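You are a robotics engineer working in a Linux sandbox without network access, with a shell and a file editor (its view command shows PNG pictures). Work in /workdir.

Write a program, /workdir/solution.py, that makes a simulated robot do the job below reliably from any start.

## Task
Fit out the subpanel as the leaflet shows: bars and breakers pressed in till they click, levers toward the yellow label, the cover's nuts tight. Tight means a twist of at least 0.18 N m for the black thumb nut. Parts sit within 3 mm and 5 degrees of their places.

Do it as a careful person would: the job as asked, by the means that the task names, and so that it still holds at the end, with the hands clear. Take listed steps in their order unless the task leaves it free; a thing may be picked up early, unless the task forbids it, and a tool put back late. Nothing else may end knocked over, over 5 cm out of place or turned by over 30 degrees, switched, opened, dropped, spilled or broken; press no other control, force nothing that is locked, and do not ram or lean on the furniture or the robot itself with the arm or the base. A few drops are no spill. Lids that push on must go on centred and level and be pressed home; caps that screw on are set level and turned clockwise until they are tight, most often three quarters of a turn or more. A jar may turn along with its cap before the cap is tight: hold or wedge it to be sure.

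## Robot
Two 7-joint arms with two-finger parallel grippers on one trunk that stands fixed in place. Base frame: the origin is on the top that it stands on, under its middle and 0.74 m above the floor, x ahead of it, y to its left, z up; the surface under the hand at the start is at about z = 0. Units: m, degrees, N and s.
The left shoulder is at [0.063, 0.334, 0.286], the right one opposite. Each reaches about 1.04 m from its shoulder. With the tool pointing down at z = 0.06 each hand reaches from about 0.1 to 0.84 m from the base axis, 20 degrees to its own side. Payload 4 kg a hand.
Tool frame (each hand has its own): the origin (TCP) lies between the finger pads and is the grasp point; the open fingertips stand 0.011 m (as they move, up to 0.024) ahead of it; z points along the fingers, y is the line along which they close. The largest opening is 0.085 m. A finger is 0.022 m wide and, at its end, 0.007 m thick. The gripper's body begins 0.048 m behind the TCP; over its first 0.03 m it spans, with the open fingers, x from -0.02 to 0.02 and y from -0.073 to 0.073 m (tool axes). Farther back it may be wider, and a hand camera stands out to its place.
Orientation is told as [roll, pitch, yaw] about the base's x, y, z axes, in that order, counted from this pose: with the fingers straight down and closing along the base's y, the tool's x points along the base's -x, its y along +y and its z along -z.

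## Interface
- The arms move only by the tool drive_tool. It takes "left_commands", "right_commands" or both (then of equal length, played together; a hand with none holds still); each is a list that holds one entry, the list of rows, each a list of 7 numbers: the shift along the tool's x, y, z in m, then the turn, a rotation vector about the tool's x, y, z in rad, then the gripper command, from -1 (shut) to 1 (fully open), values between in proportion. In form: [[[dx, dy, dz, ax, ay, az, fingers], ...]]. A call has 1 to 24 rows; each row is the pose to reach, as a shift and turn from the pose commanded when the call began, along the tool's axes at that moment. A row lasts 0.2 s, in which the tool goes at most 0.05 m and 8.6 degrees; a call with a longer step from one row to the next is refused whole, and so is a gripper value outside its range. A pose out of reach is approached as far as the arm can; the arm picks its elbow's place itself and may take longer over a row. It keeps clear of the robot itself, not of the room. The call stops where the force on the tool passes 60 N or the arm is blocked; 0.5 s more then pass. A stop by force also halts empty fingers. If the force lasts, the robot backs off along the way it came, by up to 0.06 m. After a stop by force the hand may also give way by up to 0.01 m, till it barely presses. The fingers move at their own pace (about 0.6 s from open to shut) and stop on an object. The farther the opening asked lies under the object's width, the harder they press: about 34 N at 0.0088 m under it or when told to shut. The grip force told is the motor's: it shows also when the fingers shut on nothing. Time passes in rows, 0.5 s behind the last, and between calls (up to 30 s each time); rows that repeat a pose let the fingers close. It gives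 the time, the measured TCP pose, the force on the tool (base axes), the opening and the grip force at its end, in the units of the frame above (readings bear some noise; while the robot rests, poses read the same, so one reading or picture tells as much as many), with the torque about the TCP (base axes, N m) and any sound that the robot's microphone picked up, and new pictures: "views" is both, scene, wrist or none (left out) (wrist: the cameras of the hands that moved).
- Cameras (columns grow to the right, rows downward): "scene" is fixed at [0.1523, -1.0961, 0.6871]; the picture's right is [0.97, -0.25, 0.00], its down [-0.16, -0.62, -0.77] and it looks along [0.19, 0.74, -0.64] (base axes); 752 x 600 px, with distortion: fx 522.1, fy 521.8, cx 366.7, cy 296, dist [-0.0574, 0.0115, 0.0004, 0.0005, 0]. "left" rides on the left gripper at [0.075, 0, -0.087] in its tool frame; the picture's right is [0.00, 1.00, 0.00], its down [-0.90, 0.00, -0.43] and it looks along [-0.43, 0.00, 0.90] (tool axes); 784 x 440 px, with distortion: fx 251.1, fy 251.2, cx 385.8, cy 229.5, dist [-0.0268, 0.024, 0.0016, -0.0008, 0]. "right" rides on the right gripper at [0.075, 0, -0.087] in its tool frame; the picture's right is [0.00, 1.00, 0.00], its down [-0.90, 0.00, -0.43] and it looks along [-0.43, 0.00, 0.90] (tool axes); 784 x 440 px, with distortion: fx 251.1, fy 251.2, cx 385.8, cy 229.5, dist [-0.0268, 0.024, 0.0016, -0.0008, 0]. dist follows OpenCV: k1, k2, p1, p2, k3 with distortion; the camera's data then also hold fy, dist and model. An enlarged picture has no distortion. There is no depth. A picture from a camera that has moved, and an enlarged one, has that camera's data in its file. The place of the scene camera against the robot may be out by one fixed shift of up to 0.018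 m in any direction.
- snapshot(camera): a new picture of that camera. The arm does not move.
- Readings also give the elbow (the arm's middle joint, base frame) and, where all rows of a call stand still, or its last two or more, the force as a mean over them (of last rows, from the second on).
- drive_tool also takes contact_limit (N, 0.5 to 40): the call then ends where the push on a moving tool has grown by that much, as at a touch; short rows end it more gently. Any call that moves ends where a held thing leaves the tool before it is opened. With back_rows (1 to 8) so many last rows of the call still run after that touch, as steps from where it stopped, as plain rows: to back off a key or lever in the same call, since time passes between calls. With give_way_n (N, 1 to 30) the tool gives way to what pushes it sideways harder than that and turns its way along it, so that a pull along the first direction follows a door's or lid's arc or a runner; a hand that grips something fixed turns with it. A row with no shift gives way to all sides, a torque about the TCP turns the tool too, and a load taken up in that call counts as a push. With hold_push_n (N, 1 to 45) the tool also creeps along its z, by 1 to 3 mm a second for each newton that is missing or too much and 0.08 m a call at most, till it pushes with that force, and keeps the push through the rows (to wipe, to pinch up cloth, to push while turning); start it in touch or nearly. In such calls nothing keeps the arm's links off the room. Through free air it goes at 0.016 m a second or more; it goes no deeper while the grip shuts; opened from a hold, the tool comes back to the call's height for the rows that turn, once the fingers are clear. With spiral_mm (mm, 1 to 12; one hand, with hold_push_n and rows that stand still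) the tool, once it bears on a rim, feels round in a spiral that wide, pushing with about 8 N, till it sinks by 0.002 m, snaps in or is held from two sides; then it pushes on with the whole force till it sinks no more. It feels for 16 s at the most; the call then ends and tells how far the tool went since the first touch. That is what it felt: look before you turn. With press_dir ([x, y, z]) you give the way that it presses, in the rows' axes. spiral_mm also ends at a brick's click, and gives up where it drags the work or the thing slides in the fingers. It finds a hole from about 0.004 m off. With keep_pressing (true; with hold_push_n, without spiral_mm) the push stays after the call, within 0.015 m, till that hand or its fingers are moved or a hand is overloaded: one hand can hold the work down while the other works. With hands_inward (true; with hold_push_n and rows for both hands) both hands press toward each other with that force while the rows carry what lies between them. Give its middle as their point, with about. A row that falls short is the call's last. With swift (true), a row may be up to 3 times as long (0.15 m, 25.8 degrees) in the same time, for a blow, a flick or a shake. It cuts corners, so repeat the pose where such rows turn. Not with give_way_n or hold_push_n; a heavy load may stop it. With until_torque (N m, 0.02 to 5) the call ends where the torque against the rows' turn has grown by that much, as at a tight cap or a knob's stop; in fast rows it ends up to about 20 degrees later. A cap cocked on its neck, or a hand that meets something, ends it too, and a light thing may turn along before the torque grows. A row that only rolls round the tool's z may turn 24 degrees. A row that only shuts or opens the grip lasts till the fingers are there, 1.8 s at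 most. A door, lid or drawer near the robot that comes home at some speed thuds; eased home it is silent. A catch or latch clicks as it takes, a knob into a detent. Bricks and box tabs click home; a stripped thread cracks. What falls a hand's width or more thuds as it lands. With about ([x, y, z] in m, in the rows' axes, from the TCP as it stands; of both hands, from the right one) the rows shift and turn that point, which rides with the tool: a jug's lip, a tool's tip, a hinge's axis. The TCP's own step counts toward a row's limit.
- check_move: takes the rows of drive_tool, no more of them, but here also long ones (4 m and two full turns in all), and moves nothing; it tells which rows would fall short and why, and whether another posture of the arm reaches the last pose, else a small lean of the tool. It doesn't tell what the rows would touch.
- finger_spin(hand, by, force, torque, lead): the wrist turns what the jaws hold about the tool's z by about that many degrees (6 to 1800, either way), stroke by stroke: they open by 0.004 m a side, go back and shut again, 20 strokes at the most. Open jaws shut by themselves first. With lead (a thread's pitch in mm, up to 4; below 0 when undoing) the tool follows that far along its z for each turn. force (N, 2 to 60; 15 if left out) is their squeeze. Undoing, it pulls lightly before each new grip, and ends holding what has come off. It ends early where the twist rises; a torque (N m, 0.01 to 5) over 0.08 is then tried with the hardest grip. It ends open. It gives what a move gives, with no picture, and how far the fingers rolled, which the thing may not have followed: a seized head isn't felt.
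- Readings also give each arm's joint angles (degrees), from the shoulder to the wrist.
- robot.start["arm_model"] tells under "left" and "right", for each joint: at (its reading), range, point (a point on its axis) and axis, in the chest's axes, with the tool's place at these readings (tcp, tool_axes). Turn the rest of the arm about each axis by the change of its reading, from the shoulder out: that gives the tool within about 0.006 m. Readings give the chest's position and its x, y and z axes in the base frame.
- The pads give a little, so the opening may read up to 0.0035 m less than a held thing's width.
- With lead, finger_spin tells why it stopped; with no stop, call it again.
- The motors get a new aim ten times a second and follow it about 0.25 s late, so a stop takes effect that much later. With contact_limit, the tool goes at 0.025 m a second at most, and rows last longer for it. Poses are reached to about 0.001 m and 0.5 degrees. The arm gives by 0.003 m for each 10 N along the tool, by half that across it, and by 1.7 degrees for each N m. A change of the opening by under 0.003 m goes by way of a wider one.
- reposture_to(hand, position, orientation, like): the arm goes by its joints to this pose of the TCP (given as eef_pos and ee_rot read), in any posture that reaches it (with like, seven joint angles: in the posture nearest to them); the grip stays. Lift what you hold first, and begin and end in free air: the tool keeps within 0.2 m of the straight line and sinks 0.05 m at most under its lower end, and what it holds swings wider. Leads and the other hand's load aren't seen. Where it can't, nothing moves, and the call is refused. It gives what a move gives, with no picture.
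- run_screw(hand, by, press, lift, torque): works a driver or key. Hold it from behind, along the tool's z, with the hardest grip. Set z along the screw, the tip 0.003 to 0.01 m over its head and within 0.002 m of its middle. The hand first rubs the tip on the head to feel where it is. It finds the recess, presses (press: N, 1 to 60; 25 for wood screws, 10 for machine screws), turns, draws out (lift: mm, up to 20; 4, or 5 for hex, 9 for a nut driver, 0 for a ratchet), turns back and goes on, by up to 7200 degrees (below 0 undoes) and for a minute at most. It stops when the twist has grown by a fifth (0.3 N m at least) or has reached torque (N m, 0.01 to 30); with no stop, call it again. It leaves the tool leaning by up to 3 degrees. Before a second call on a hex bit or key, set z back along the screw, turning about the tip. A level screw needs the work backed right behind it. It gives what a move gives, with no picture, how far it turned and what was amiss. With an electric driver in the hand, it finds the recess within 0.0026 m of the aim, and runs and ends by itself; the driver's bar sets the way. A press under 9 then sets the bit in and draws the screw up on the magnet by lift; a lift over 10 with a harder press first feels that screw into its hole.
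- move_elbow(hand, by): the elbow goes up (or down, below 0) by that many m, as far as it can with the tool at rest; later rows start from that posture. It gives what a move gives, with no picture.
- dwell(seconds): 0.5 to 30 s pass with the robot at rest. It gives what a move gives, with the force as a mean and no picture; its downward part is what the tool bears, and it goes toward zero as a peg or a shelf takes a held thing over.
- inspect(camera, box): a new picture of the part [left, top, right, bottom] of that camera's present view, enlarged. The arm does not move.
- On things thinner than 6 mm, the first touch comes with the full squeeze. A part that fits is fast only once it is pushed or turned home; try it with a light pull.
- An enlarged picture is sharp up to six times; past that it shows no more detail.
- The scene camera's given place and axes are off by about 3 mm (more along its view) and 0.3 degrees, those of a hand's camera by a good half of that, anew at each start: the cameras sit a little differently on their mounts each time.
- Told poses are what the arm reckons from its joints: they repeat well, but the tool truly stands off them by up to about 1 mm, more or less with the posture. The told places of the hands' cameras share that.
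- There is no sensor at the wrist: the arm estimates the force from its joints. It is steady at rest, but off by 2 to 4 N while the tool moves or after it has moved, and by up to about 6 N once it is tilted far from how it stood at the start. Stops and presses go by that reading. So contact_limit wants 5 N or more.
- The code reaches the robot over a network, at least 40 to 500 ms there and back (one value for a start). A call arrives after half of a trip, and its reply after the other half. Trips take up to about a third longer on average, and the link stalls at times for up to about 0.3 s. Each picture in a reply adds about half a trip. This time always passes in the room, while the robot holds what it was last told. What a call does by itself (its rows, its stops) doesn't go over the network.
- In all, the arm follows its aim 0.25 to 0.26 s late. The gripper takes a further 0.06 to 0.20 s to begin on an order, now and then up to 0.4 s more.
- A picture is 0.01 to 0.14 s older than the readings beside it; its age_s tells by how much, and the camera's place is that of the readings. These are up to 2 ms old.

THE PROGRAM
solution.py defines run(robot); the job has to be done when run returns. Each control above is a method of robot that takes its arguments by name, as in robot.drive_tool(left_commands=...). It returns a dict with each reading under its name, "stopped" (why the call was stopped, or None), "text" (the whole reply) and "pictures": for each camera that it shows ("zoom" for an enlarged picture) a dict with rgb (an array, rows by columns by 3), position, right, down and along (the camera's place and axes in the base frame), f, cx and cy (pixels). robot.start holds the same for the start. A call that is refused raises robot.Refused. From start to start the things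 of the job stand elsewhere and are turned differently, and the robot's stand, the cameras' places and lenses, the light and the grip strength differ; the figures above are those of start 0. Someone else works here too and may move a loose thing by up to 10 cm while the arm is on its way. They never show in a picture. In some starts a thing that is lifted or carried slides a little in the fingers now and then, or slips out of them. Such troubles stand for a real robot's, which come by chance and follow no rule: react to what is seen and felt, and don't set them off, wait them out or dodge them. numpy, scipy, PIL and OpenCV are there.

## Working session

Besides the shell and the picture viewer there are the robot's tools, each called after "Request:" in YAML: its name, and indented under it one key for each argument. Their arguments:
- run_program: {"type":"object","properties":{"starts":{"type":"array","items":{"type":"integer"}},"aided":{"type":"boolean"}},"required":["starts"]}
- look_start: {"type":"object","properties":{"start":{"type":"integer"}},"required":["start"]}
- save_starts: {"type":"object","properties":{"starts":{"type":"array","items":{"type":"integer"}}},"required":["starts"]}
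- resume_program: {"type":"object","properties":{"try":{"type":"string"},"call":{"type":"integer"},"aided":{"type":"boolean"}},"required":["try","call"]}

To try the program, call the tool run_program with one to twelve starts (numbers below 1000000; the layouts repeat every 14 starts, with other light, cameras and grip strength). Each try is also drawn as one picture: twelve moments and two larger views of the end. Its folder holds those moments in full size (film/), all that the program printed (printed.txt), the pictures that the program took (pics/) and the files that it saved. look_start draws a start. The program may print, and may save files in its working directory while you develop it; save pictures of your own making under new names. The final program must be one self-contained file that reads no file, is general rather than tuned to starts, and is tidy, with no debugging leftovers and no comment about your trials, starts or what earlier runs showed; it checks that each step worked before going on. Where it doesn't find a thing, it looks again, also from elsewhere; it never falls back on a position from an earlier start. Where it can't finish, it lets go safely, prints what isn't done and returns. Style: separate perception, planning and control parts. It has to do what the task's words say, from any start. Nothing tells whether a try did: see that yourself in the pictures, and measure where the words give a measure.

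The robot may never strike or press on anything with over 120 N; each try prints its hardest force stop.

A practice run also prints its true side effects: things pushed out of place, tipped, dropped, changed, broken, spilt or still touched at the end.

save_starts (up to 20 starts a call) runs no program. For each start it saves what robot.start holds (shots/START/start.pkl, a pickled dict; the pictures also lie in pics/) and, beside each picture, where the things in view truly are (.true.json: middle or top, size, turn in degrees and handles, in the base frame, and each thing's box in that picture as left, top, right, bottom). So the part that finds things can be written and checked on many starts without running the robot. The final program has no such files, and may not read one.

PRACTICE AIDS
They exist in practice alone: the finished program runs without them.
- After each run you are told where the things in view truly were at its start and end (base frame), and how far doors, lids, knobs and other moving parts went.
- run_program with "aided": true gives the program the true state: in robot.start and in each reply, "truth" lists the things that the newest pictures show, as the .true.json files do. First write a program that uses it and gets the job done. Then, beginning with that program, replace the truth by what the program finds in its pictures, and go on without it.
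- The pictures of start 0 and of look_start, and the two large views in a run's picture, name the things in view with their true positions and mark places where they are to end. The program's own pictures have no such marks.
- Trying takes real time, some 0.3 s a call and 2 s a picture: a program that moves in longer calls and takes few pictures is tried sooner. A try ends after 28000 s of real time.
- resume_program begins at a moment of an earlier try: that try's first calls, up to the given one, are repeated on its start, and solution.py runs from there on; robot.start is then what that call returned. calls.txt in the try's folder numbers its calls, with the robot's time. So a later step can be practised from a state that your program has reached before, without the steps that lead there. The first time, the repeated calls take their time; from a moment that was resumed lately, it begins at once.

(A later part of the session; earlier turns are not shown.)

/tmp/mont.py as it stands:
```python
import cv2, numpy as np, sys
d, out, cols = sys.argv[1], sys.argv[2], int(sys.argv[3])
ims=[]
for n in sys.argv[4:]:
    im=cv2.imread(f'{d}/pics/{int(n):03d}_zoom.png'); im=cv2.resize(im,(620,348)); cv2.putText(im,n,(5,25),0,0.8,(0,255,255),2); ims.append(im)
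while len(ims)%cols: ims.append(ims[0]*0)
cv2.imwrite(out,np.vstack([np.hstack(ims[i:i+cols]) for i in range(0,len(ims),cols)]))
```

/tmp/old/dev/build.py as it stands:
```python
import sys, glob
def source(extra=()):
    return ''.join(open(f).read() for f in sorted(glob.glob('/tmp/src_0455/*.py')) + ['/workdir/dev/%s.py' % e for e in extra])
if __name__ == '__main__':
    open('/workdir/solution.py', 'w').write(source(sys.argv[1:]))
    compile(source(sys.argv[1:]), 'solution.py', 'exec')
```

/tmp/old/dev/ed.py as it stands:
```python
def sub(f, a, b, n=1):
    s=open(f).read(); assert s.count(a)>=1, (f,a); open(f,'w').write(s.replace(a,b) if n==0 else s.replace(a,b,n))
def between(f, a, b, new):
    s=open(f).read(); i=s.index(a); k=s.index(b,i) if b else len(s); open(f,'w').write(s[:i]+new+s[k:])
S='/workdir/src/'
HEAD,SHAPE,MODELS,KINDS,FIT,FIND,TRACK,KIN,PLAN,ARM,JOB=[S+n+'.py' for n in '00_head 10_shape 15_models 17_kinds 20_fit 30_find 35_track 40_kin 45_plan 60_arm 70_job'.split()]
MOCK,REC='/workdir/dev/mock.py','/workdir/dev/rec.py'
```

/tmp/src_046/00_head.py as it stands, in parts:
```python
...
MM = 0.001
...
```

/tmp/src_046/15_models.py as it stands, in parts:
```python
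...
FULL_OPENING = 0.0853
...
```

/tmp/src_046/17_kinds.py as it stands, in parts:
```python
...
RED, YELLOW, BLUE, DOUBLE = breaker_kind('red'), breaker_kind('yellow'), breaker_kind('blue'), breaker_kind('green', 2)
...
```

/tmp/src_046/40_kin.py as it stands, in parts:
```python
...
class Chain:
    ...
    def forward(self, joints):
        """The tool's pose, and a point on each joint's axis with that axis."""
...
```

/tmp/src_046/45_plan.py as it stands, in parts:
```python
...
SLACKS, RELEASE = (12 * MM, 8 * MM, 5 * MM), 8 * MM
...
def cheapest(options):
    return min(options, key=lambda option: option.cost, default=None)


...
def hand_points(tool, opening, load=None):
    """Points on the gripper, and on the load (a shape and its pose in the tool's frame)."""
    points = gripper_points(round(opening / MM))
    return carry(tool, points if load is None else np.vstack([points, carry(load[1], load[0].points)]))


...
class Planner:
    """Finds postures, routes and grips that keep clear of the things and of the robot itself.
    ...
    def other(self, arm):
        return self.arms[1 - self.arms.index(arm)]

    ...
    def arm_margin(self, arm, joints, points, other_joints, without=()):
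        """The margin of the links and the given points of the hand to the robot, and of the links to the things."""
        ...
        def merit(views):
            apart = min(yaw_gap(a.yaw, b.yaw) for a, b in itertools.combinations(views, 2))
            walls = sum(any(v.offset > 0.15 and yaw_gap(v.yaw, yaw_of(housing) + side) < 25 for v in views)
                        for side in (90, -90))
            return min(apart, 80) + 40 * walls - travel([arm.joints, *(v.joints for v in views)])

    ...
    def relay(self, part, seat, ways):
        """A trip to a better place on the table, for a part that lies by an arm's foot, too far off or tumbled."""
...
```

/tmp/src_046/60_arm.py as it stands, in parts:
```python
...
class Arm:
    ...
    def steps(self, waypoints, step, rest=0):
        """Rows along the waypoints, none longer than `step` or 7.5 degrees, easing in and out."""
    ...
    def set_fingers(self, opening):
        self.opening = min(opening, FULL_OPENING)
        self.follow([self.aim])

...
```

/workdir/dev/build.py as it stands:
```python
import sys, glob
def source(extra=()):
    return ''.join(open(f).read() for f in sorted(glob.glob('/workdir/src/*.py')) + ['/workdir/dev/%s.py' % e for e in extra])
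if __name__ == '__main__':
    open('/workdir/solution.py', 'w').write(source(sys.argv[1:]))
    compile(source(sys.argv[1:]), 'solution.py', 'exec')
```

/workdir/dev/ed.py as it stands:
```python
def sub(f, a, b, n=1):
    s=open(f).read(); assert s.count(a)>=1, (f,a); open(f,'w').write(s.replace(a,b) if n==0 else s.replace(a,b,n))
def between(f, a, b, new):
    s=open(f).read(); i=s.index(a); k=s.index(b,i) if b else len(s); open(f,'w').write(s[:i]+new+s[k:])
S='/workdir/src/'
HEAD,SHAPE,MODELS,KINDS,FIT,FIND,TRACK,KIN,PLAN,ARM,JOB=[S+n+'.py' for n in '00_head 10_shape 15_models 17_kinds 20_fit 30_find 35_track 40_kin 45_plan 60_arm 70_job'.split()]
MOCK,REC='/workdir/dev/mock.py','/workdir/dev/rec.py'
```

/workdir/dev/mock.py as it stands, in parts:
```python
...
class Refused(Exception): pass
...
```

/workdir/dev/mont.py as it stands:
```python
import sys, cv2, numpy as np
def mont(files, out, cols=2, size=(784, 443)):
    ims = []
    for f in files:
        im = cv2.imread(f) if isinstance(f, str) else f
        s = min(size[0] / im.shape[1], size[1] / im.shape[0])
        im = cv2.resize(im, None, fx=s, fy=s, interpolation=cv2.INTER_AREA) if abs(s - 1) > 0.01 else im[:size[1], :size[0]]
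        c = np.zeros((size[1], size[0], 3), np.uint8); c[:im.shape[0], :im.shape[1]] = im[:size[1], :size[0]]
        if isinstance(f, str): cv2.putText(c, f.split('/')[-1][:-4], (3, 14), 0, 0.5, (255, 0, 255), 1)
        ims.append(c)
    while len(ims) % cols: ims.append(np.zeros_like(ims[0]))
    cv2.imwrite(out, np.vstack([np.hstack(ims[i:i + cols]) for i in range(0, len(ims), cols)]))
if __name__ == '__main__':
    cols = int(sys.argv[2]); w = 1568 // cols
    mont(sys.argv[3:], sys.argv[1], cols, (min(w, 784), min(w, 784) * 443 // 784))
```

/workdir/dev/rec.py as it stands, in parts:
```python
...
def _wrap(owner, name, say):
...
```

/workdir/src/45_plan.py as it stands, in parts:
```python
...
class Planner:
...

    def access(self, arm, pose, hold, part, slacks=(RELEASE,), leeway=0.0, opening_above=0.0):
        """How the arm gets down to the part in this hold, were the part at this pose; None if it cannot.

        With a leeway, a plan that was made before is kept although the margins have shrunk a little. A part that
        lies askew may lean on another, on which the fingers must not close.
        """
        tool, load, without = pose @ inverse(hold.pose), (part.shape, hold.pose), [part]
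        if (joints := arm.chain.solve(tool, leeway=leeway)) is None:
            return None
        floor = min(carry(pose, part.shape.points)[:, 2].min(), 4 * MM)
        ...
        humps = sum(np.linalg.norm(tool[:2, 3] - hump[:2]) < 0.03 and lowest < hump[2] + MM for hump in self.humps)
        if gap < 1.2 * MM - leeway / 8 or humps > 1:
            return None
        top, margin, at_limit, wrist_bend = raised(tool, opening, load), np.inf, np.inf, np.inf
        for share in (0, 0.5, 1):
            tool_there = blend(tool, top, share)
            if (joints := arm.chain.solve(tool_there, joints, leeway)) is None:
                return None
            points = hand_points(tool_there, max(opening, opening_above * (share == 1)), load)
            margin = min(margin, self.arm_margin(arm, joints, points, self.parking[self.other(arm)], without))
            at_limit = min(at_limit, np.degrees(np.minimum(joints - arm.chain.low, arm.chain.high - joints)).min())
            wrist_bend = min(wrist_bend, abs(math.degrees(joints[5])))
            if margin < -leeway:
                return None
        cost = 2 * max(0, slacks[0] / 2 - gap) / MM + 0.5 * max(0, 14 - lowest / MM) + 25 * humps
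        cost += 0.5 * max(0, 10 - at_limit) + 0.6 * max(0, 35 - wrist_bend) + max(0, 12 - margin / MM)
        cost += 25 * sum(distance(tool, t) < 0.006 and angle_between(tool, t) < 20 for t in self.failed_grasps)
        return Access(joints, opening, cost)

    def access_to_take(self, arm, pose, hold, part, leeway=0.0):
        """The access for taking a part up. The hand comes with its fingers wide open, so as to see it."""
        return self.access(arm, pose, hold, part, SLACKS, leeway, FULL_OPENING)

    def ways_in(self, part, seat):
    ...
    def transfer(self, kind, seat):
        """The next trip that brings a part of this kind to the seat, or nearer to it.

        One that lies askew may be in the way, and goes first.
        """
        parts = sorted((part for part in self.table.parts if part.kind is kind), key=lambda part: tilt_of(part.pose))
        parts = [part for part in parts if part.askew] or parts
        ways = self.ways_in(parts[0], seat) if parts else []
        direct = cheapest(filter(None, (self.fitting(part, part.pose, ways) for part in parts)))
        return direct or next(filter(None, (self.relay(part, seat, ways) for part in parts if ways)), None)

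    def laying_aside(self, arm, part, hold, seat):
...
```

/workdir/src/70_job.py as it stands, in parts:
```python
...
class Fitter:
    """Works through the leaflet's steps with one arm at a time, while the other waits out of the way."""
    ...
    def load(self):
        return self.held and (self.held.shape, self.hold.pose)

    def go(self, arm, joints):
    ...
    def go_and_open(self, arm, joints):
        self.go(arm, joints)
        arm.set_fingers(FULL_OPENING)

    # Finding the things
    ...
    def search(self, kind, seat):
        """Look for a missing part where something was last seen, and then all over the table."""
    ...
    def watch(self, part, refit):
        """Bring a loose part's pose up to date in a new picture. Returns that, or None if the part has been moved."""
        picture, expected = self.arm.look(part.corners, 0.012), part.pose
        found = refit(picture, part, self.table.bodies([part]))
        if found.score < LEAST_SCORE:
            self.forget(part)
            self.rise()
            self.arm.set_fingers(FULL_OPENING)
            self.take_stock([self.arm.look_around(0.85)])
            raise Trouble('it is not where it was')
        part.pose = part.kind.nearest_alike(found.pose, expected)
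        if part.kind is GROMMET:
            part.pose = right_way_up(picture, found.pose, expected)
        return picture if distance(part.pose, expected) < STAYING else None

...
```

```bash
cd /workdir/dev; ls ../runs/*/checks.pkl; python3 -W ignore - <<'E'
from lib import *
f = glob.glob('/workdir/runs/*/checks.pkl')[-1]
out, lj, rj = pickle.load(open(f, 'rb'))
for pose, q, m, text in sorted(out, key=lambda o: o[2]):
    s = re.search(r'short by ([\d.]+) m', text)
    print('%.0f:%s' % (m / MM, ('X%.0f' % (float(s.group(1)) * 1000)) if s else 'ok'), end='  ')
E
grep -n "def gripper_shape" -A32 ../src/*.py; cat mock.py | head -150
```

```text
../runs/042_start110/checks.pkl
-25:X75  -25:X182  -24:X172  -24:X46  -24:X140  -24:X117  -23:X181  -23:X120  -23:X150  -23:X166  -23:X74  -22:X145  -22:X155  -21:X146  -21:X20  -20:X70  -19:X28  -19:X193  -19:X154  -19:X51  -18:X23  -17:X121  -16:X91  -15:X5  -15:X148  -15:X145  -14:X146  -14:X148  -13:X14  -12:ok  -12:X4  -11:X186  -11:X78  -11:X27  -11:X140  -10:X95  -10:X171  -9:X187  -9:X198  -9:X26  -9:ok  -7:X134  -7:X81  -7:X76  -6:X208  -6:X191  -6:X69  -6:X103  -6:X204  -5:X152  -5:X151  -4:X77  -4:X88  -3:X97  -2:X176  -2:ok  -2:X84  -2:X94  -2:X29  -1:X178  -1:X38  0:X146  0:X9  1:X161  2:X122  2:X183  2:X25  3:X175  4:ok  4:X151  4:X165  4:X169  5:X45  5:X34  6:X206  6:ok  7:ok  7:X115  7:X174  7:X175  7:X142  8:ok  8:X193  8:X90  10:X181  10:ok  11:X47  11:ok  11:X104  11:X151  13:X121  13:ok  14:X121  14:ok  14:ok  15:X82  15:X137  15:X123  15:ok  15:X202  15:ok  15:ok  15:X202  15:X172  15:ok  15:ok  15:ok  15:ok  15:ok  15:X189  15:X172  15:ok  15:X173  15:X184  15:X178  15:ok  15:X201  15:ok  15:ok  15:X208  15:ok  15:X144  15:ok  15:X184  15:ok  15:X170  15:ok  15:ok  15:ok  15:X93  15:ok  15:X165  15:X220  15:X151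  15:X170  15:ok  15:X218  15:X131  15:X183  15:ok  15:X121  15:X167  15:ok  15:ok  15:X166  15:ok  15:X163  15:X106  15:ok  15:X98  ../src/15_models.py:89:def gripper_shape(opening_mm, camera=True, pad=0.0):
../src/15_models.py-90-    """The gripper at an opening; `pad` makes it thicker all round."""
../src/15_models.py-91-    inner, tip = opening_mm / 2, fingertip(opening_mm * MM) / MM
../src/15_models.py-92-
../src/15_models.py-93-    def part(width, y, z):
../src/15_models.py-94-        return box('hand', width + 2 * pad, (min(y) - pad, max(y) + pad), (min(z) - pad, max(z) + pad))
../src/15_models.py-95-
../src/15_models.py-96-    solids = [part(30, (-22, 22), (-60, -45)), part(30, (-40, 40), (-95, -60)), drum('hand', 0, 0, 76, (-160, -95))]
../src/15_models.py-97-    for s in (-1, 1):
../src/15_models.py-98-        solids += [part(22, (s * inner, s * (inner + 7)), (tip - 37.5, tip)),
../src/15_models.py-99-                   part(16, (s * (inner + 7), s * (inner + 12.5)), (tip - 38, tip - 6)),
../src/15_models.py-100-                   part(27, (s * inner, s * (inner + 18)), (tip - 42, tip - 37.5)),
../src/15_models.py-101-                   part(30, (s * inner, s * (inner + 31)), (tip - 54, tip - 42))]
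../src/15_models.py-102-        for share in (0.2, 0.5, 0.8):
../src/15_models.py-103-            y, z = inner + 7 + share * (6 - inner), tip - 45 + share * (-33 - tip)
../src/15_models.py-104-            solids.append(part(39, (s * (y - 9), s * (y + 9)), (z - 9, z + 9)))
../src/15_models.py-105-            y, z = inner + 25 + share * (33 - inner), tip - 50 + share * (-28 - tip)
../src/15_models.py-106-            solids.append(part(16, (s * (y - 9), s * (y + 9)), (z - 9, z + 9)))
../src/15_models.py-107-    if camera:
../src/15_models.py-108-        solids += [box('hand', (63, 94), 32, (-113, -77)), box('hand', (-55, -30), 30, (-118, -77)),
../src/15_models.py-109-                   box('hand', (30, 79), 96, (-172, -126))]
../src/15_models.py-110-    return Shape(solids, 7)
import sys; sys.path.insert(0, '/workdir/dev')
from lib import *
LEAF = {0:(0.672,-0.202,-86),1:(0.681,0.111,-90),2:(0.674,0.192,-86),3:(0.59,0.168,-89),4:(0.639,-0.199,-92),5:(0.628,0.198,-88),6:(0.689,0.152,-91),7:(0.659,0.124,-82),8:(0.682,0.103,-92),9:(0.681,0.172,-92),10:(0.666,-0.181,-92),11:(0.673,0.124,-86),12:(0.675,0.117,-90),13:(0.649,0.04,-88)}
SPAN = {0:(-0.87,0.38),10:(-0.87,0.38),4:(-0.81,0.44),3:(-0.41,0.84),5:(-0.41,0.84),13:(-0.56,0.68)}
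class Refused(Exception): pass
class Mock:
    Refused = Refused
    def __init__(self, i, seed=0, trouble=0.0):
        self.rng = np.random.default_rng(seed); self.trouble = trouble
        self.start = start(i); self.t = 0; self.n = 0; self.pics = 0; self.heard = None; self.issues = []
        self.housing, self.parts = true_things(i)
        if i == 5: self.parts.append(Thing(GROMMET.shape, standing(0.093, 0.249, 0, 30), GROMMET))
        if i == 10 and sum(p.kind is NUT for p in self.parts) < 2: self.parts.append(Thing(NUT.shape, standing(0.155, 0.088, 0, 0), NUT))
        x, y, yaw = LEAF[i]; p = leaflet_pose(0, 0, yaw); m = carry(p, LEAFLET.middle)
        self.leaflet = Thing(LEAFLET, leaflet_pose(x - m[0], y - m[1], yaw)); self.span = SPAN.get(i, (-0.46, 0.78))
        self.label = Thing(Shape([box('yellow', 100, (-97.4, -97.1), (33, 61))]), self.housing.pose)
        cover = [p for p in self.parts if p.kind is COVER][0]
        self.tray = Thing(Shape([box('board', 330, 250, (-4, -0.2))]), cover.pose.copy())
        self.chain = {s: Chain(self.start, s) for s in ('left', 'right')}
        self.q = {s: np.radians(self.start[s + '_joint angles']) for s in self.chain}
        self.tool = {s: self.chain[s].forward(self.q[s])[0] for s in self.chain}
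        self.w = {s: FULL_OPENING for s in self.chain}; self.held = {s: None for s in self.chain}
        self.err = {s: self.rng.normal(size=6) * spreads(1.8, 1.8, 2.5, .2, .2, .2) for s in self.chain}
        self.seated = []; self.done = {}
    def note(self, s):
        if s not in self.issues: self.issues.append(s); print('   !! t=%.0f' % self.t, s)
    def reply(self, stopped=None, **extra):
        r = dict(stopped=stopped, time_s=self.t, text='', **extra); self.n += 1
        if self.heard: r['heard'] = self.heard; self.heard = None
        for s, T in self.tool.items():
            r.update({s + '_eef_pos': T[:3, 3].round(4).tolist(), s + '_ee_rot': Rotation.from_matrix(T[:3, :3] @ TOOL_DOWN).as_euler('xyz', degrees=True).round(1).tolist(),
                      s + '_gripper_width': self.w[s], s + '_joint angles': np.degrees(self.q[s]).tolist(), s + '_force': [0, 0, 0], s + '_ft_torque': [0, 0, 0], s + '_finger_force': 0})
        return r
    def things(self): return [self.housing, self.leaflet, self.tray, Thing(MAST_FOOT, np.eye(4)), *self.parts]
    def seat_of(self, part):
        for k, o in STEPS:
            d = inverse(self.housing.pose @ frame(np.array(o) * MM)) @ part.pose
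            if k is part.kind and np.linalg.norm(d[:2, 3]) < 1.2 * MM and tilt_of(d) < 3 and min(yaw_gap(yaw_of(d), t) for t in k.turns) < (16 if k is NUT else 1.5): return d
    def touch(self, s):
        pts = hand_points(self.tool[s], self.w[s]); h = self.held[s]
        def hit(pts, skip, depth):
            if pts[:, 2].min() < -depth: return 'table'
            for t in self.things():
                if t in skip or np.linalg.norm(t.middle - self.tool[s][:3, 3]) > t.shape.radius + 0.25: continue
                loc = carry(inverse(t.pose), pts); loc = loc[(np.abs(loc - t.shape.middle) < t.shape.size / 2).all(1)]
                if len(loc) and t.shape.gap(loc).min() < -depth: return t.kind.name if t.kind else 'housing' if t is self.housing else 'leaflet/tray'
        r = hit(pts, [h[0]] if h else [], 0.8 * MM)
        if r: return 'hand on ' + r
        if h:
            d = self.seat_of(h[0])
            if d is not None:
                if d[2, 3] < h[0].kind.thread + 1 * MM and h[0].kind.clicks and h[0] not in self.seated: self.heard = 'snap'; self.seated.append(h[0])
                return 'seat' if d[2, 3] < h[0].kind.thread else None
            r = hit(carry(h[0].pose, h[0].shape.points), [h[0]], 0.3 * MM)
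            return r and 'part on ' + r
    def put(self, s, T):
        self.tool[s] = T
        if self.held[s]: self.held[s][0].pose = T @ self.held[s][1]
    def drop(self, s):
        part = self.held[s][0]; self.held[s] = None
        if self.seat_of(part) is not None and self.seat_of(part)[2, 3] < 8 * MM: self.done[part] = self.t; return
        low = part.level
        if low > 0.008 or min(abs(tilt_of(part.pose) - tilt_of(r)) for r in part.kind.rests) > 8:
            self.note('dropped %s from %.3f' % (part.kind.name, low))
            if np.abs(carry(inverse(self.housing.pose), part.middle)[:2] / (0.16, 0.1)).max() < 1:
                at = part.middle[:2] + self.rng.normal(size=2) * 0.015
                tilt = frame(axes=rotation(self.rng.normal(size=3) * 0.12 * (part.kind is not COVER)))
                rest = part.kind.rests[self.rng.integers(len(part.kind.rests)) if part.kind.lead_in != 5 * MM else self.rng.choice([0, 3, 3])]
                pose = standing(*at, 0, yaw_of(part.pose) + self.rng.normal() * 15) @ tilt @ rest
                for z in np.arange(0.13, -0.02, -0.001):
                    pts = carry(shift(z=z) @ pose, part.shape.points)
                    if pts[:, 2].min() < 0 or any(t is not part and t.shape.gap(carry(inverse(t.pose), pts)).min() < 0.0006 for t in self.things()): break
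                    part.pose = shift(z=z) @ pose
                print('      lies in the housing at', fmt(inverse(self.housing.pose) @ part.pose), fmt(part.pose)); return
            for k in range(500):
                part.pose = standing(*(part.middle[:2] * (k == 0) + (k > 0) * self.tool[s][:2, 3] + self.rng.normal(size=2) * (0.02 + k * 0.0005)), 0, self.rng.uniform(0, 360)) @ (part.kind.rests[self.rng.integers(len(part.kind.rests))] if part.kind.lead_in != 5 * MM else part.kind.rests[self.rng.choice([0, 3, 3])])
                pts = carry(part.pose, part.shape.points)
                if 0.18 < part.middle[0] < 0.5 and all(t is part or t.shape.gap(carry(inverse(t.pose), pts)).min() > 0.01 for t in self.things()): break
            print('      lies at', fmt(part.pose))
    def fingers(self, s, w):
        if self.held[s]:
            if w > self.w[s] + 1 * MM: self.drop(s)
            else: return
        if w < self.w[s]:
            T = self.tool[s]
            for p in self.parts:
                g = np.stack(np.meshgrid(np.arange(-11, 11.1, 2), np.arange(-43, 43, 0.25), np.arange(-12, 0.1, 2), indexing='ij'), -1).reshape(-1, 3) * MM
                if np.linalg.norm(p.middle - T[:3, 3]) > 0.1: continue
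                g = g[np.abs(g[:, 1]) < self.w[s] / 2] + [0, 0, fingertip(min(self.w[s], 0.05)) - 0.7 * MM]
                y = g[p.shape.gap(carry(inverse(p.pose) @ T, g)) < 0, 1]
                if len(y) and y.max() - y.min() > w:
                    hold = shift(y=-(y.max() + y.min()) / 2) @ inverse(T) @ p.pose
                    self.held[s] = (p, inverse(T) @ p.pose if p in self.done else hold); self.w[s] = y.max() - y.min(); self.put(s, T); return
        self.w[s] = w
    def drive_tool(self, views, left_commands=None, right_commands=None, contact_limit=None, until_torque=None):
        s = 'left' if left_commands else 'right'; rows = (left_commands or right_commands)[0]; assert 1 <= len(rows) <= 24
        T0 = self.tool[s]; self.t += 0.8
        for r in rows:
            self.fingers(s, (r[6] + 1) / 2 * FULL_OPENING)
            T = T0 @ frame(r[:3], rotation(r[3:6])); A = self.tool[s]; D = inverse(A) @ T
            roll = distance(A, T) < 1e-5 and tilt_of(D) < 0.01
            if distance(A, T) > 0.05 or angle_between(A, T) > (24 if roll else 8.6): raise Refused('step too long %s' % fmt(D))
            self.t += max(0.2, distance(A, T) / 0.025 if contact_limit else 0)
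            if self.held[s] and self.held[s][0] in self.done and self.held[s][0].kind is NUT:
                nut = self.held[s][0]; d = self.seat_of(nut); deg = -yaw_of(T @ inverse(A))
                off = np.linalg.norm((T @ self.held[s][1] - nut.pose)[:2, 3])
                if d is None or off > 0.0015: self.note('stroke off centre %.1f' % (off / MM))
                if d is not None and d[2, 3] < 0 and deg > 1: self.w[s] = 0.026 + 0.001 * self.rng.random(); deg = 0
                nut.pose = shift(z=-deg / 360 * MM) @ nut.pose @ turn('z', -deg); self.tool[s] = T; self.held[s] = nut, inverse(T) @ nut.pose
            else:
              for u in np.linspace(0, 1, 2 + int(distance(A, T) / (0.0005 if contact_limit and distance(A, T) < 0.002 else 0.003)))[1:]:
                B = self.tool[s]; self.put(s, blend(A, T, u)); c = self.touch(s) if self.tool[s][2, 3] <= B[2, 3] + 1e-5 and distance(A, T) > 1e-5 else None
                if c:
                    if c not in ('seat', 'part on table') or not contact_limit: self.note('%s (limit %s)' % (c, contact_limit))
                    self.put(s, B); return self.reply('force')
            q = self.chain[s].solve(T, self.q[s], 0.02)
            if q is None: self.note('no ik in drive')
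            else: self.q[s] = q
        return self.reply()
    def finger_spin(self, hand, by, force, torque, lead):
        self.t += 6; self.w[hand] = 0.04
        nut = min(self.parts, key=lambda p: np.linalg.norm(p.middle - self.tool[hand][:3, 3])); d = self.seat_of(nut)
        return self.reply('the twist rose to the torque asked for' if d is not None and d[2, 3] < 0 else None)
    def reposture_to(self, hand, position, orientation, like):
        a, b = self.q[hand], np.radians(like); self.t += travel([a, b]); slip = self.held[hand] and self.rng.random() < self.trouble and self.held[hand][0].kind is not COVER
        if self.held[hand] and self.rng.random() < self.trouble:
            p, h = self.held[hand]; tw = self.rng.normal(size=6) * spreads(2, 0, 2, 0, 3, 0); self.held[hand] = p, frame(tw[:3], rotation(tw[3:])) @ h; self.note('slid %s' % fmt(frame(tw[:3], rotation(tw[3:]))))
        for u in np.linspace(0, 1, 8):
            self.q[hand] = a + u * (b - a); self.put(hand, self.chain[hand].forward(self.q[hand])[0])
            c = self.touch(hand)
            if c: self.note('reposture: ' + c)
            if slip and u > 0.1: self.drop(hand); self.w[hand] = 0; return self.reply('it left the tool')
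        if not self.held[hand] and self.tool[hand][2, 3] < 0.2 and self.rng.random() < self.trouble:
            p = min(self.parts, key=lambda p: np.linalg.norm(p.middle - self.tool[hand][:3, 3]))
            old = p.pose
            for k in range(30 if p not in self.done and p.kind is not COVER else 0):
                p.pose = shift(*self.rng.uniform(-0.07, 0.07, 2)) @ old @ turn('z', self.rng.uniform(-40, 40) * (tilt_of(old) < 5)); pts = carry(p.pose, p.shape.points)
                if p.middle[0] > 0.14 and all(t is p or t.shape.gap(carry(inverse(t.pose), pts)).min() > 0.012 for t in self.things()): self.note('moved %s to %s' % (p.kind.name, fmt(p.pose))); break
                p.pose = old
        return self.reply()
    def inspect(self, camera, box):
        self.pics += 1; self.t += 0.15
        z = 784 / (box[2] - box[0]); f = 251.1 * z; c = (np.array([385.8, 229.5]) - box[:2]) * z
        told = self.tool[camera] @ CAMERA_ON_TOOL; cam = nudged(told, self.err[camera], told)
        u, v = np.meshgrid(np.arange(784), np.arange(440)); rays = unit(np.stack([(u - c[0]) / f, (v - c[1]) / f, 1 + 0 * u], -1).reshape(-1, 3)) @ cam[:3, :3].T
        bodies = [(t.shape, t.pose) for t in self.things() + [self.label]] + [(gripper_shape(round(self.w[camera] / MM), camera=False), self.tool[camera])]
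        eye = cam[:3, 3]
        def mat(r): return np.concatenate([cast(bodies, eye, r[k:k + 20000])[1] for k in range(0, len(r) + 1, 20000)])
        R = rays.reshape(440, 784, 3); m = mat(R[1::3, 1::3].reshape(-1, 3)).reshape(147, 261).astype(np.uint8)
        edge = cv2.morphologyEx(m, cv2.MORPH_GRADIENT, np.ones((3, 3), np.uint8)) > 0
```

```bash
cd /workdir/dev; python3 - <<'E'
from ed import *
sub(PLAN, """    def access(self, arm, pose, hold, part, slacks=(RELEASE,), leeway=0.0, opening_above=0.0):
""", """    def widest_opening(self, arm, joints):
        \"\"\"How far the fingers can open in this posture without coming needlessly near the robot itself.\"\"\"
        def margin(opening):
            points = hand_points(arm.chain.forward(joints)[0], opening)
            return min(self.arm_margin(arm, joints, points, self.other(arm).joints), 0.012)
        return max((FULL_OPENING, 0.06, 0.04, 0.02), key=margin)

    def access(self, arm, pose, hold, part, slacks=(RELEASE,), leeway=0.0, caution=1):
""")
sub(PLAN, """hand_points(tool_there, max(opening, opening_above * (share == 1)), load)""", """hand_points(tool_there, opening, load)""")
sub(PLAN, """max(0, 35 - wrist_bend) + max(0, 12 - margin / MM)""", """max(0, 35 - wrist_bend) + caution * max(0, 12 - margin / MM)""")
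sub(PLAN, """        \"\"\"The access for taking a part up. The hand comes with its fingers wide open, so as to see it.\"\"\"
        return self.access(arm, pose, hold, part, SLACKS, leeway, FULL_OPENING)
""", """        \"\"\"The access for taking a part up. With each failed grasp, room to the robot itself counts for more.\"\"\"
        return self.access(arm, pose, hold, part, SLACKS, leeway, 1 + 3 * len(self.failed_grasps))
""")
sub(PLAN, """        One that lies askew may be in the way, and goes first.
""", """        One that lies askew may be in the way, and goes first. Once grasps have failed, two trips may be better than one.
""")
sub(PLAN, """        return direct or next(filter(None, (self.relay(part, seat, ways) for part in parts if ways)), None)
""", """        if direct and len(self.failed_grasps) < 2:
            return direct
        relayed = next(filter(None, (self.relay(part, seat, ways) for part in parts if ways)), None)
        return cheapest(filter(None, (direct, relayed)))
""")
sub(JOB, """        self.go(arm, joints)
        arm.set_fingers(FULL_OPENING)
""", """        \"\"\"Go to a posture and open the fingers out of the camera's way, as far as there is room.\"\"\"
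        opening = self.planner.widest_opening(arm, joints)
        if opening < arm.width - 3 * MM:
            arm.set_fingers(opening)
        self.go(arm, joints)
        arm.set_fingers(opening)
""")
sub(JOB, """            self.arm.set_fingers(FULL_OPENING)
            self.take_stock""", """            self.go_and_open(self.arm, self.arm.joints)
            self.take_stock""")
E
awk 'length>120' ../src/*.py
cat > x25.py <<'E'

_survey0 = Fitter.survey
def _survey(self):
    _survey0(self)
    self.steps = self.steps[7:8]
    self.table.parts = [p for p in self.table.parts if p.kind is not BLUE or p.pose[0, 3] < 0.2]
Fitter.survey = _survey
_wrap(Planner, 'widest_opening', lambda r, self, arm, joints: r < 0.08 and '   opening %.3f margin %.1f' % (r, self.arm_margin(arm, joints, hand_points(arm.chain.forward(joints)[0], r), self.other(arm).joints) / MM))
E
sed -n 150,220p mock.py; grep -n "FULL_OPENING" ../src/*.py
```

```text
        One that lies askew may be in the way, and goes first. Once grasps have failed, two trips may be better than one.
        edge = cv2.morphologyEx(m, cv2.MORPH_GRADIENT, np.ones((3, 3), np.uint8)) > 0
        up = lambda a: np.pad(a.repeat(3, 0).repeat(3, 1), ((0, 0), (0, 1)), 'edge')[:440]
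        m, edge = up(m), up(edge); m[edge] = mat(R[edge])
        im = PALETTE[m.ravel()]; g = eye + rays * (eye[2] / np.maximum(-rays[:, 2], 1e-3))[:, None]
        im[(m.ravel() == TABLE) & ((g[:, 1] < self.span[0]) | (g[:, 1] > self.span[1]) | (g[:, 0] > 0.75))] = (90, 70, 55)
        im = cv2.GaussianBlur(im.reshape(440, 784, 3), (0, 0), 0.8) + self.rng.normal(size=(440, 784, 1)) * 2
        self.last = np.clip(im, 0, 255).astype(np.uint8)
        return self.reply(pictures={'zoom': dict(rgb=self.last, position=told[:3, 3], right=told[:3, 0], down=told[:3, 1], along=told[:3, 2], f=f, cx=c[0], cy=c[1])})
if __name__ == '__main__':
    import os
    if os.environ.get('REC'):
        import lib; d = '/workdir/runs/mock' + os.environ['REC']; os.makedirs(d, exist_ok=True); os.chdir(d); exec(open('/workdir/dev/rec.py').read(), lib.__dict__)
    if os.environ.get('N'):
        _s0 = Fitter.do_step
        def _s(self):
            if len(STEPS) - len(self.steps) >= int(os.environ['N']): raise Trouble('enough')
            _s0(self)
        Fitter.do_step = _s
    if os.environ.get('DROP'):
        _p0 = Fitter.press; _dropped = set()
        def _p(self, seat):
            if (id(m), len(self.steps)) not in _dropped and str(len(STEPS) - len(self.steps)) in os.environ['DROP'].split(','):
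                _dropped.add((id(m), len(self.steps))); self.arm.move(shift(z=0.02) @ self.arm.aim); m.drop(self.arm.side); m.w[self.arm.side] = 0; self.arm.follow([self.arm.aim]); self.check_grip()
            return _p0(self, seat)
        Fitter.press = _p
        _ff = find_fallen
        def ff(*a):
            t0 = time.time(); r = _ff(*a); print('      fallen', r and (fmt(r.pose), round(r.score, 2)), '%.1fs' % (time.time() - t0)); return r
        import lib; lib.find_fallen = ff
    if os.environ.get('FLIP'):
        _sv = Fitter.survey; _h0 = Fitter.height_over; _pr = Fitter.press; _cnt = [0]
        def _s2(self):
            _sv(self); self.steps = [STEPS[9], STEPS[10]]
            g = next(p for p in m.parts if p.kind is GROMMET); _cnt[0] = 0
        def _p2(self, seat):
            _cnt[0] += 1
            if _cnt[0] > 2: return _pr(self, seat)
            if _cnt[0] == 2:
                print('   flipping truth', [k for k in m.__dict__])
                part, rel = m.held[self.arm.side][:2] if isinstance(m.held, dict) else m.held[:2]
                rel[:] = rel @ GROMMET_FLIP
            return False
        Fitter.survey = _s2; Fitter.press = _p2
        Fitter.height_over = lambda self, seat: 3.8 * MM if _cnt[0] <= 2 else _h0(self, seat)
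    _tr = Planner.transfer
    def tr(self, kind, seat):
        t0 = time.time(); t = _tr(self, kind, seat)
        print('  %4.0f' % m.t, kind.name, t and (t.arm.side, 'seat' if t.place is None else 'relay ' + fmt(t.place), 'hold %.0f cost %.0f' % (t.hold.cost, t.cost)), '%.1fs' % (time.time() - t0), flush=True)
        return t
    Planner.transfer = tr
    import traceback
    _ds = Fitter.do_step
    def ds(self):
        try: _ds(self)
        except Trouble: raise
        except Exception: traceback.print_exc(); raise
    Fitter.do_step = ds
    for a in sys.argv[2:]:
        t0 = time.time(); print('layout', a, flush=True); m = Mock(int(a) % 14, int(a), float(sys.argv[1])); run(m)
        print('== layout', a, 'done', len(m.done), 'sim %.0f calls %d pics %d real %.0f' % (m.t, m.n, m.pics, time.time() - t0), m.issues, flush=True)
../src/15_models.py:78:FULL_OPENING = 0.0853
../src/15_models.py:85:    return (math.sqrt(57.5 ** 2 - (37 - (FULL_OPENING - opening) / MM / 2) ** 2) - 33) * MM
../src/45_plan.py:199:            if joints is not None and self.travel_margin(arm, joints, FULL_OPENING, None, parked) > 0.01:
../src/45_plan.py:236:        return max((FULL_OPENING, 0.06, 0.04, 0.02), key=margin)
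../src/45_plan.py:250:            points = hand_points(tool, min(hold.width + slack, FULL_OPENING))
../src/45_plan.py:254:        opening, gap = min(hold.width + slack, FULL_OPENING), clearance(slack)
../src/60_arm.py:30:        self.aim, self.opening, self.stopped = self.pose, FULL_OPENING, None
../src/60_arm.py:61:            step, fingers = inverse(self.aim) @ pose, float(np.clip(2 * opening / FULL_OPENING - 1, -1, 1))
../src/60_arm.py:114:        self.opening = min(opening, FULL_OPENING)
```

```bash
cd /workdir/dev; python3 - <<'E'
from ed import *
sub(PLAN, """Once grasps have failed, two trips may be better than one.""", """After failed grasps, a detour is weighed too.""")
sub(PLAN, """        def margin(opening):
            points = hand_points(arm.chain.forward(joints)[0], opening)
            return min(self.arm_margin(arm, joints, points, self.other(arm).joints), 0.012)
        return max((FULL_OPENING, 0.06, 0.04, 0.02), key=margin)
""", """        def merit(opening):
            points = hand_points(arm.chain.forward(joints)[0], opening)
            return min(self.arm_margin(arm, joints, points, self.other(arm).joints), 0.012) + 0.03 * opening
        return max((FULL_OPENING, 0.06, 0.04, 0.02), key=merit)
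""")
sub(MOCK, """        a, b = self.q[hand], np.radians(like); self.t +=""", """        import os
        if os.environ.get('REFUSE'):
            pl = self.planner; arm = pl.arms[hand == 'right']; q = np.radians(like)
            if pl.arm_margin(arm, q, hand_points(arm.chain.forward(q)[0], self.w[hand]), pl.other(arm).joints) < float(os.environ['REFUSE']) * MM: raise Refused('no way')
        a, b = self.q[hand], np.radians(like); self.t +=""")
sub(MOCK, """    _tr = Planner.transfer
""", """    _pi = Planner.__init__
    def pi(self, *a): _pi(self, *a); m.planner = self
    Planner.__init__ = pi
    _tr = Planner.transfer
""")
E
awk 'length>120' ../src/*.py; cd ..; python3 dev/build.py rec x25
```

```text
(no output)
```

Request:
run_program:
  starts: [111]

```text
start 111: the program ran to its end; ended at 221 s after 99 calls; force stops 0; side effects: none; picture: runs/049_start111/film.png
truly, at the start (base frame, m): subpanel housing middle [0.241, -0.029, 0.044], turned -87.0 degrees; cable grommet middle [0.438, 0.293, 0.019], turned -56.0 degrees; cable grommet middle [0.332, 0.451, 0.019], turned 174.0 degrees; subpanel cover middle [0.338, -0.374, 0.015], turned 6.0 degrees; green double breaker middle [0.488, 0.088, 0.033], turned -5.0 degrees; red breaker middle [0.459, 0.473, 0.037], turned -111.0 degrees; yellow breaker middle [0.412, 0.556, 0.033], turned -158.0 degrees; blue breaker middle [0.139, 0.254, 0.033], turned 8.0 degrees; red breaker middle [0.27, 0.575, 0.033], turned -86.0 degrees; blue breaker middle [0.527, 0.551, 0.033], turned -44.0 degrees; yellow breaker middle [0.44, 0.181, 0.033], turned 148.0 degrees; white neutral bar middle [0.338, -0.374, 0.016], turned 6.0 degrees; green ground bar middle [0.157, 0.425,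 0.012], turned -8.0 degrees; black thumb nut middle [0.341, 0.352, 0.015], turned -55.0 degrees; black thumb nut middle [0.501, 0.172, 0.011], turned 88.0 degrees; cream breaker tray middle [0.375, 0.39, 0.007], turned -90.0 degrees
truly, at the end (base frame, m): subpanel housing middle [0.241, -0.029, 0.044], turned -87.0 degrees; cable grommet middle [0.438, 0.293, 0.019], turned -56.0 degrees; cable grommet middle [0.332, 0.451, 0.019], turned 174.0 degrees; subpanel cover middle [0.338, -0.374, 0.015], turned 6.0 degrees; green double breaker middle [0.488, 0.088, 0.033], turned -5.0 degrees; red breaker middle [0.459, 0.473, 0.037], turned -111.0 degrees; yellow breaker middle [0.412, 0.556, 0.033], turned -158.0 degrees; blue breaker middle [0.245, -0.092, 0.063], turned -87.0 degrees; red breaker middle [0.27, 0.575, 0.033], turned -86.0 degrees; blue breaker middle [0.527, 0.551, 0.033], turned -44.0 degrees; yellow breaker middle [0.44, 0.181, 0.033], turned 148.0 degrees; white neutral bar middle [0.338, -0.374, 0.016], turned 6.0 degrees; green ground bar middle [0.157, 0.425, 0.012], turned -8.0 degrees; black thumb nut middle [0.341, 0.352, 0.015], turned -55.0 degrees; black thumb nut middle [0.501, 0.172, 0.011], turned 88.0 degrees
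175, -0.9625000000000001, 68.69210934978109, 0.0835433536543101, 71.87552085146578, -56.08034267119242] [80.6, 38.9, -1.1, 69.4, 0.1, 71.7, -53.6]
 111 c36     REFUSED reposture_to was refused: it found no way there; nothing moved [80.67678477200474, 39.165610563240875, -1.0312500000000002, 69.04605467489056, 0.09177167682715505, 71.78776042573288, -54.84017133559621] [80.6, 38.9, -1.1, 69.4, 0.1, 71.7, -53.6]
blue breaker: reposture_to was refused: it found no way there; nothing moved
 111 c36 == blue breaker ('right', '[142.2 253.0 -1.3 | 0.0 0.0 8.4]', 'relay [392.0 37.5 0.0 | 0.0 0.0 0.0]', 'hold 8 cost 37') (2.3s)
 111 c36     REFUSED reposture_to was refused: it found no way there; nothing moved [74.25077690484983, 47.8943169178135, 0.0, 55.49387999923902, -13.796028589717203, 83.06235406734056, -63.421247581239136] [80.6, 38.9, -1.1, 69.4, 0.1, 71.7, -53.6]
 120 c40    resting p10 [138.3 252.9 -2.0 | 0.0 0.1 8.2] d [-3.9 0.4 -0.7 | 0.0 0.0 -0.2] 0.87 
 128 c43    closer p11 [138.4 252.8 -1.6 | 0.0 0.1 8.0] d [0.0 -0.0 0.4 | -0.0 0.1 -0.2] 0.92 
 140 c49    picked w 50.0 (49.8) off [-0.2 0.0 -0.4 | 0.0 0.0 0.0] 
 144 c52    held p12 [0.1 0.8 0.0 | -0.3 -0.5 0.1] 0.86 
 155 c56      drive_tool 6 stopped: stopped in row 9 (right hand): the force on the tool changed by as muc | heard: None | F [-1.2, 1.1, 1.7] z 65.3 w 50.0 
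 159 c58 == blue breaker ('right', '[392.0 37.5 0.0 | 0.0 0.0 0.0]', 'seat', 'hold 0 cost 15') (2.0s)
 164 c61    resting p13 [393.1 37.9 -1.9 | -0.0 0.1 -0.1] d [1.1 0.4 -1.9 | -0.0 0.1 -0.1] 0.86 
 171 c64    closer p14 [392.9 38.0 -1.5 | 0.0 0.2 -0.1] d [-0.2 0.1 0.4 | 0.0 0.2 -0.0] 0.84 
 184 c70    picked w 50.0 (49.8) off [0.6 0.0 -0.8 | 0.0 0.0 0.0] 
 190 c73    held p15 [-0.5 -0.1 2.0 | 0.1 -0.2 -0.0] 0.90 
 190 c73    housing p15 [-0.3 -0.2 -0.3 | -0.0 0.0 0.0] 0.96 
 200 c78    held p16 [-0.5 -0.1 2.0 | 0.2 -0.2 -0.1] 0.92 
 200 c78    housing p16 [0.3 -0.4 0.1 | 0.0 -0.0 0.0] 0.90 
 208 c82      drive_tool 8 stopped: stopped in row 11 (right hand): the force on the tool changed by as mu | heard: None | F [-1.6, 0.1, 1.9] z 93.5 w 50.0 
 210 c83      drive_tool 16 stopped: stopped in row 7 (right hand): the force on the tool changed by as muc | heard: snap | F [-0.9, 0.2, 2.3] z 92.6 w 50.0 
 210 c83    press True at [-1.2 0.3 -0.0 | 0.2 0.4 0.0] 
 213 c86    housing p17 [0.1 0.1 0.1 | 0.0 -0.0 -0.0] 0.90 
 213 c86    seat look p17 0.95 
 213 c86    in seat p17 [-0.2 -0.0 -0.3 | 0.1 -0.3 -0.2] 
The subpanel is fitted out.
```

```bash
cd /workdir; sed -n '20,60p' runs/049_start111/printed.txt | sed -E 's/([0-9]\.[0-9])[0-9]{6,}(e-?[0-9]+)?/\1/g' | cut -c1-230
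```

```text
  96 c32 label -1.00 
  96 c32 == blue breaker ('right', '[142.2 253.0 -1.3 | 0.0 0.0 8.4]', 'seat', 'hold 0 cost 32') 
  96 c32    opening 0.040 margin 8.1 
 100 c33     REFUSED reposture_to was refused: it found no way there; nothing moved [81.8, 43.1, 0.0, 63.7, -0.0, 73.1, -73.4] [75.3, 8.6, -4.9, 110.4, 0.9, 60.7, 84.3]
 105 c34     REFUSED reposture_to was refused: it found no way there; nothing moved [81.8, 43.1, 0.0, 63.7, -0.0, 73.1, -73.4] [78.6, 26.1, -2.5, 86.8, 0.5, 67.2, 5.3]
 109 c35     REFUSED reposture_to was refused: it found no way there; nothing moved [81.8, 43.1, 0.0, 63.7, -0.0, 73.1, -73.4] [80.1, 34.7, -1.3, 75.1, 0.2, 70.4, -34.2]
 111 c36     REFUSED reposture_to was refused: it found no way there; nothing moved [81.8, 43.1, 0.0, 63.7, -0.0, 73.1, -73.4] [80.6, 38.9, -1.1, 69.4, 0.1, 71.7, -53.6]
 111 c36     REFUSED reposture_to was refused: it found no way there; nothing moved [81.2, 41.0, -0.55, 66.5, 0.0, 72.4, -63.5] [80.6, 38.9, -1.1, 69.4, 0.1, 71.7, -53.6]
blue breaker: reposture_to was refused: it found no way there; nothing moved
 111 c36 == blue breaker ('right', '[142.2 253.0 -1.3 | 0.0 0.0 8.4]', 'seat', 'hold 0 cost 85') 
 111 c36    opening 0.040 margin 8.1 
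 111 c36     REFUSED reposture_to was refused: it found no way there; nothing moved [81.8, 43.1, 0.0, 63.7, -0.0, 73.1, -73.4] [80.6, 38.9, -1.1, 69.4, 0.1, 71.7, -53.6]
 111 c36     REFUSED reposture_to was refused: it found no way there; nothing moved [81.2, 41.0, -0.55, 66.5, 0.0, 72.4, -63.5] [80.6, 38.9, -1.1, 69.4, 0.1, 71.7, -53.6]
 111 c36     REFUSED reposture_to was refused: it found no way there; nothing moved [80.9, 39.9, -0.8, 67.9, 0.0, 72.0, -58.5] [80.6, 38.9, -1.1, 69.4, 0.1, 71.7, -53.6]
 111 c36     REFUSED reposture_to was refused: it found no way there; nothing moved [80.7, 39.4, -0.9, 68.6, 0.0, 71.8, -56.0] [80.6, 38.9, -1.1, 69.4, 0.1, 71.7, -53.6]
 111 c36     REFUSED reposture_to was refused: it found no way there; nothing moved [80.6, 39.1, -1.0, 69.0, 0.0, 71.7, -54.8] [80.6, 38.9, -1.1, 69.4, 0.1, 71.7, -53.6]
blue breaker: reposture_to was refused: it found no way there; nothing moved
 111 c36 == blue breaker ('right', '[142.2 253.0 -1.3 | 0.0 0.0 8.4]', 'relay [392.0 37.5 0.0 | 0.0 0.0 0.0]', 'hold 8 cost 37') (2.3s)
 111 c36     REFUSED reposture_to was refused: it found no way there; nothing moved [74.2, 47.8, 0.0, 55.4, -13.7, 83.0, -63.4] [80.6, 38.9, -1.1, 69.4, 0.1, 71.7, -53.6]
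 120 c40    resting p10 [138.3 252.9 -2.0 | 0.0 0.1 8.2] d [-3.9 0.4 -0.7 | 0.0 0.0 -0.2] 0.87 
 128 c43    closer p11 [138.4 252.8 -1.6 | 0.0 0.1 8.0] d [0.0 -0.0 0.4 | -0.0 0.1 -0.2] 0.92 
 140 c49    picked w 50.0 (49.8) off [-0.2 0.0 -0.4 | 0.0 0.0 0.0] 
 144 c52    held p12 [0.1 0.8 0.0 | -0.3 -0.5 0.1] 0.86 
 155 c56      drive_tool 6 stopped: stopped in row 9 (right hand): the force on the tool changed by as muc | heard: None | F [-1.2, 1.1, 1.7] z 65.3 w 50.0 
 159 c58 == blue breaker ('right', '[392.0 37.5 0.0 | 0.0 0.0 0.0]', 'seat', 'hold 0 cost 15') (2.0s)
 164 c61    resting p13 [393.1 37.9 -1.9 | -0.0 0.1 -0.1] d [1.1 0.4 -1.9 | -0.0 0.1 -0.1] 0.86 
 171 c64    closer p14 [392.9 38.0 -1.5 | 0.0 0.2 -0.1] d [-0.2 0.1 0.4 | 0.0 0.2 -0.0] 0.84 
 184 c70    picked w 50.0 (49.8) off [0.6 0.0 -0.8 | 0.0 0.0 0.0] 
 190 c73    held p15 [-0.5 -0.1 2.0 | 0.1 -0.2 -0.0] 0.90 
 190 c73    housing p15 [-0.3 -0.2 -0.3 | -0.0 0.0 0.0] 0.96 
 200 c78    held p16 [-0.5 -0.1 2.0 | 0.2 -0.2 -0.1] 0.92 
 200 c78    housing p16 [0.3 -0.4 0.1 | 0.0 -0.0 0.0] 0.90 
 208 c82      drive_tool 8 stopped: stopped in row 11 (right hand): the force on the tool changed by as mu | heard: None | F [-1.6, 0.1, 1.9] z 93.5 w 50.0 
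 210 c83      drive_tool 16 stopped: stopped in row 7 (right hand): the force on the tool changed by as muc | heard: snap | F [-0.9, 0.2, 2.3] z 92.6 w 50.0 
 210 c83    press True at [-1.2 0.3 -0.0 | 0.2 0.4 0.0] 
 213 c86    housing p17 [0.1 0.1 0.1 | 0.0 -0.0 -0.0] 0.90 
 213 c86    seat look p17 0.95 
 213 c86    in seat p17 [-0.2 -0.0 -0.3 | 0.1 -0.3 -0.2] 
The subpanel is fitted out.
```

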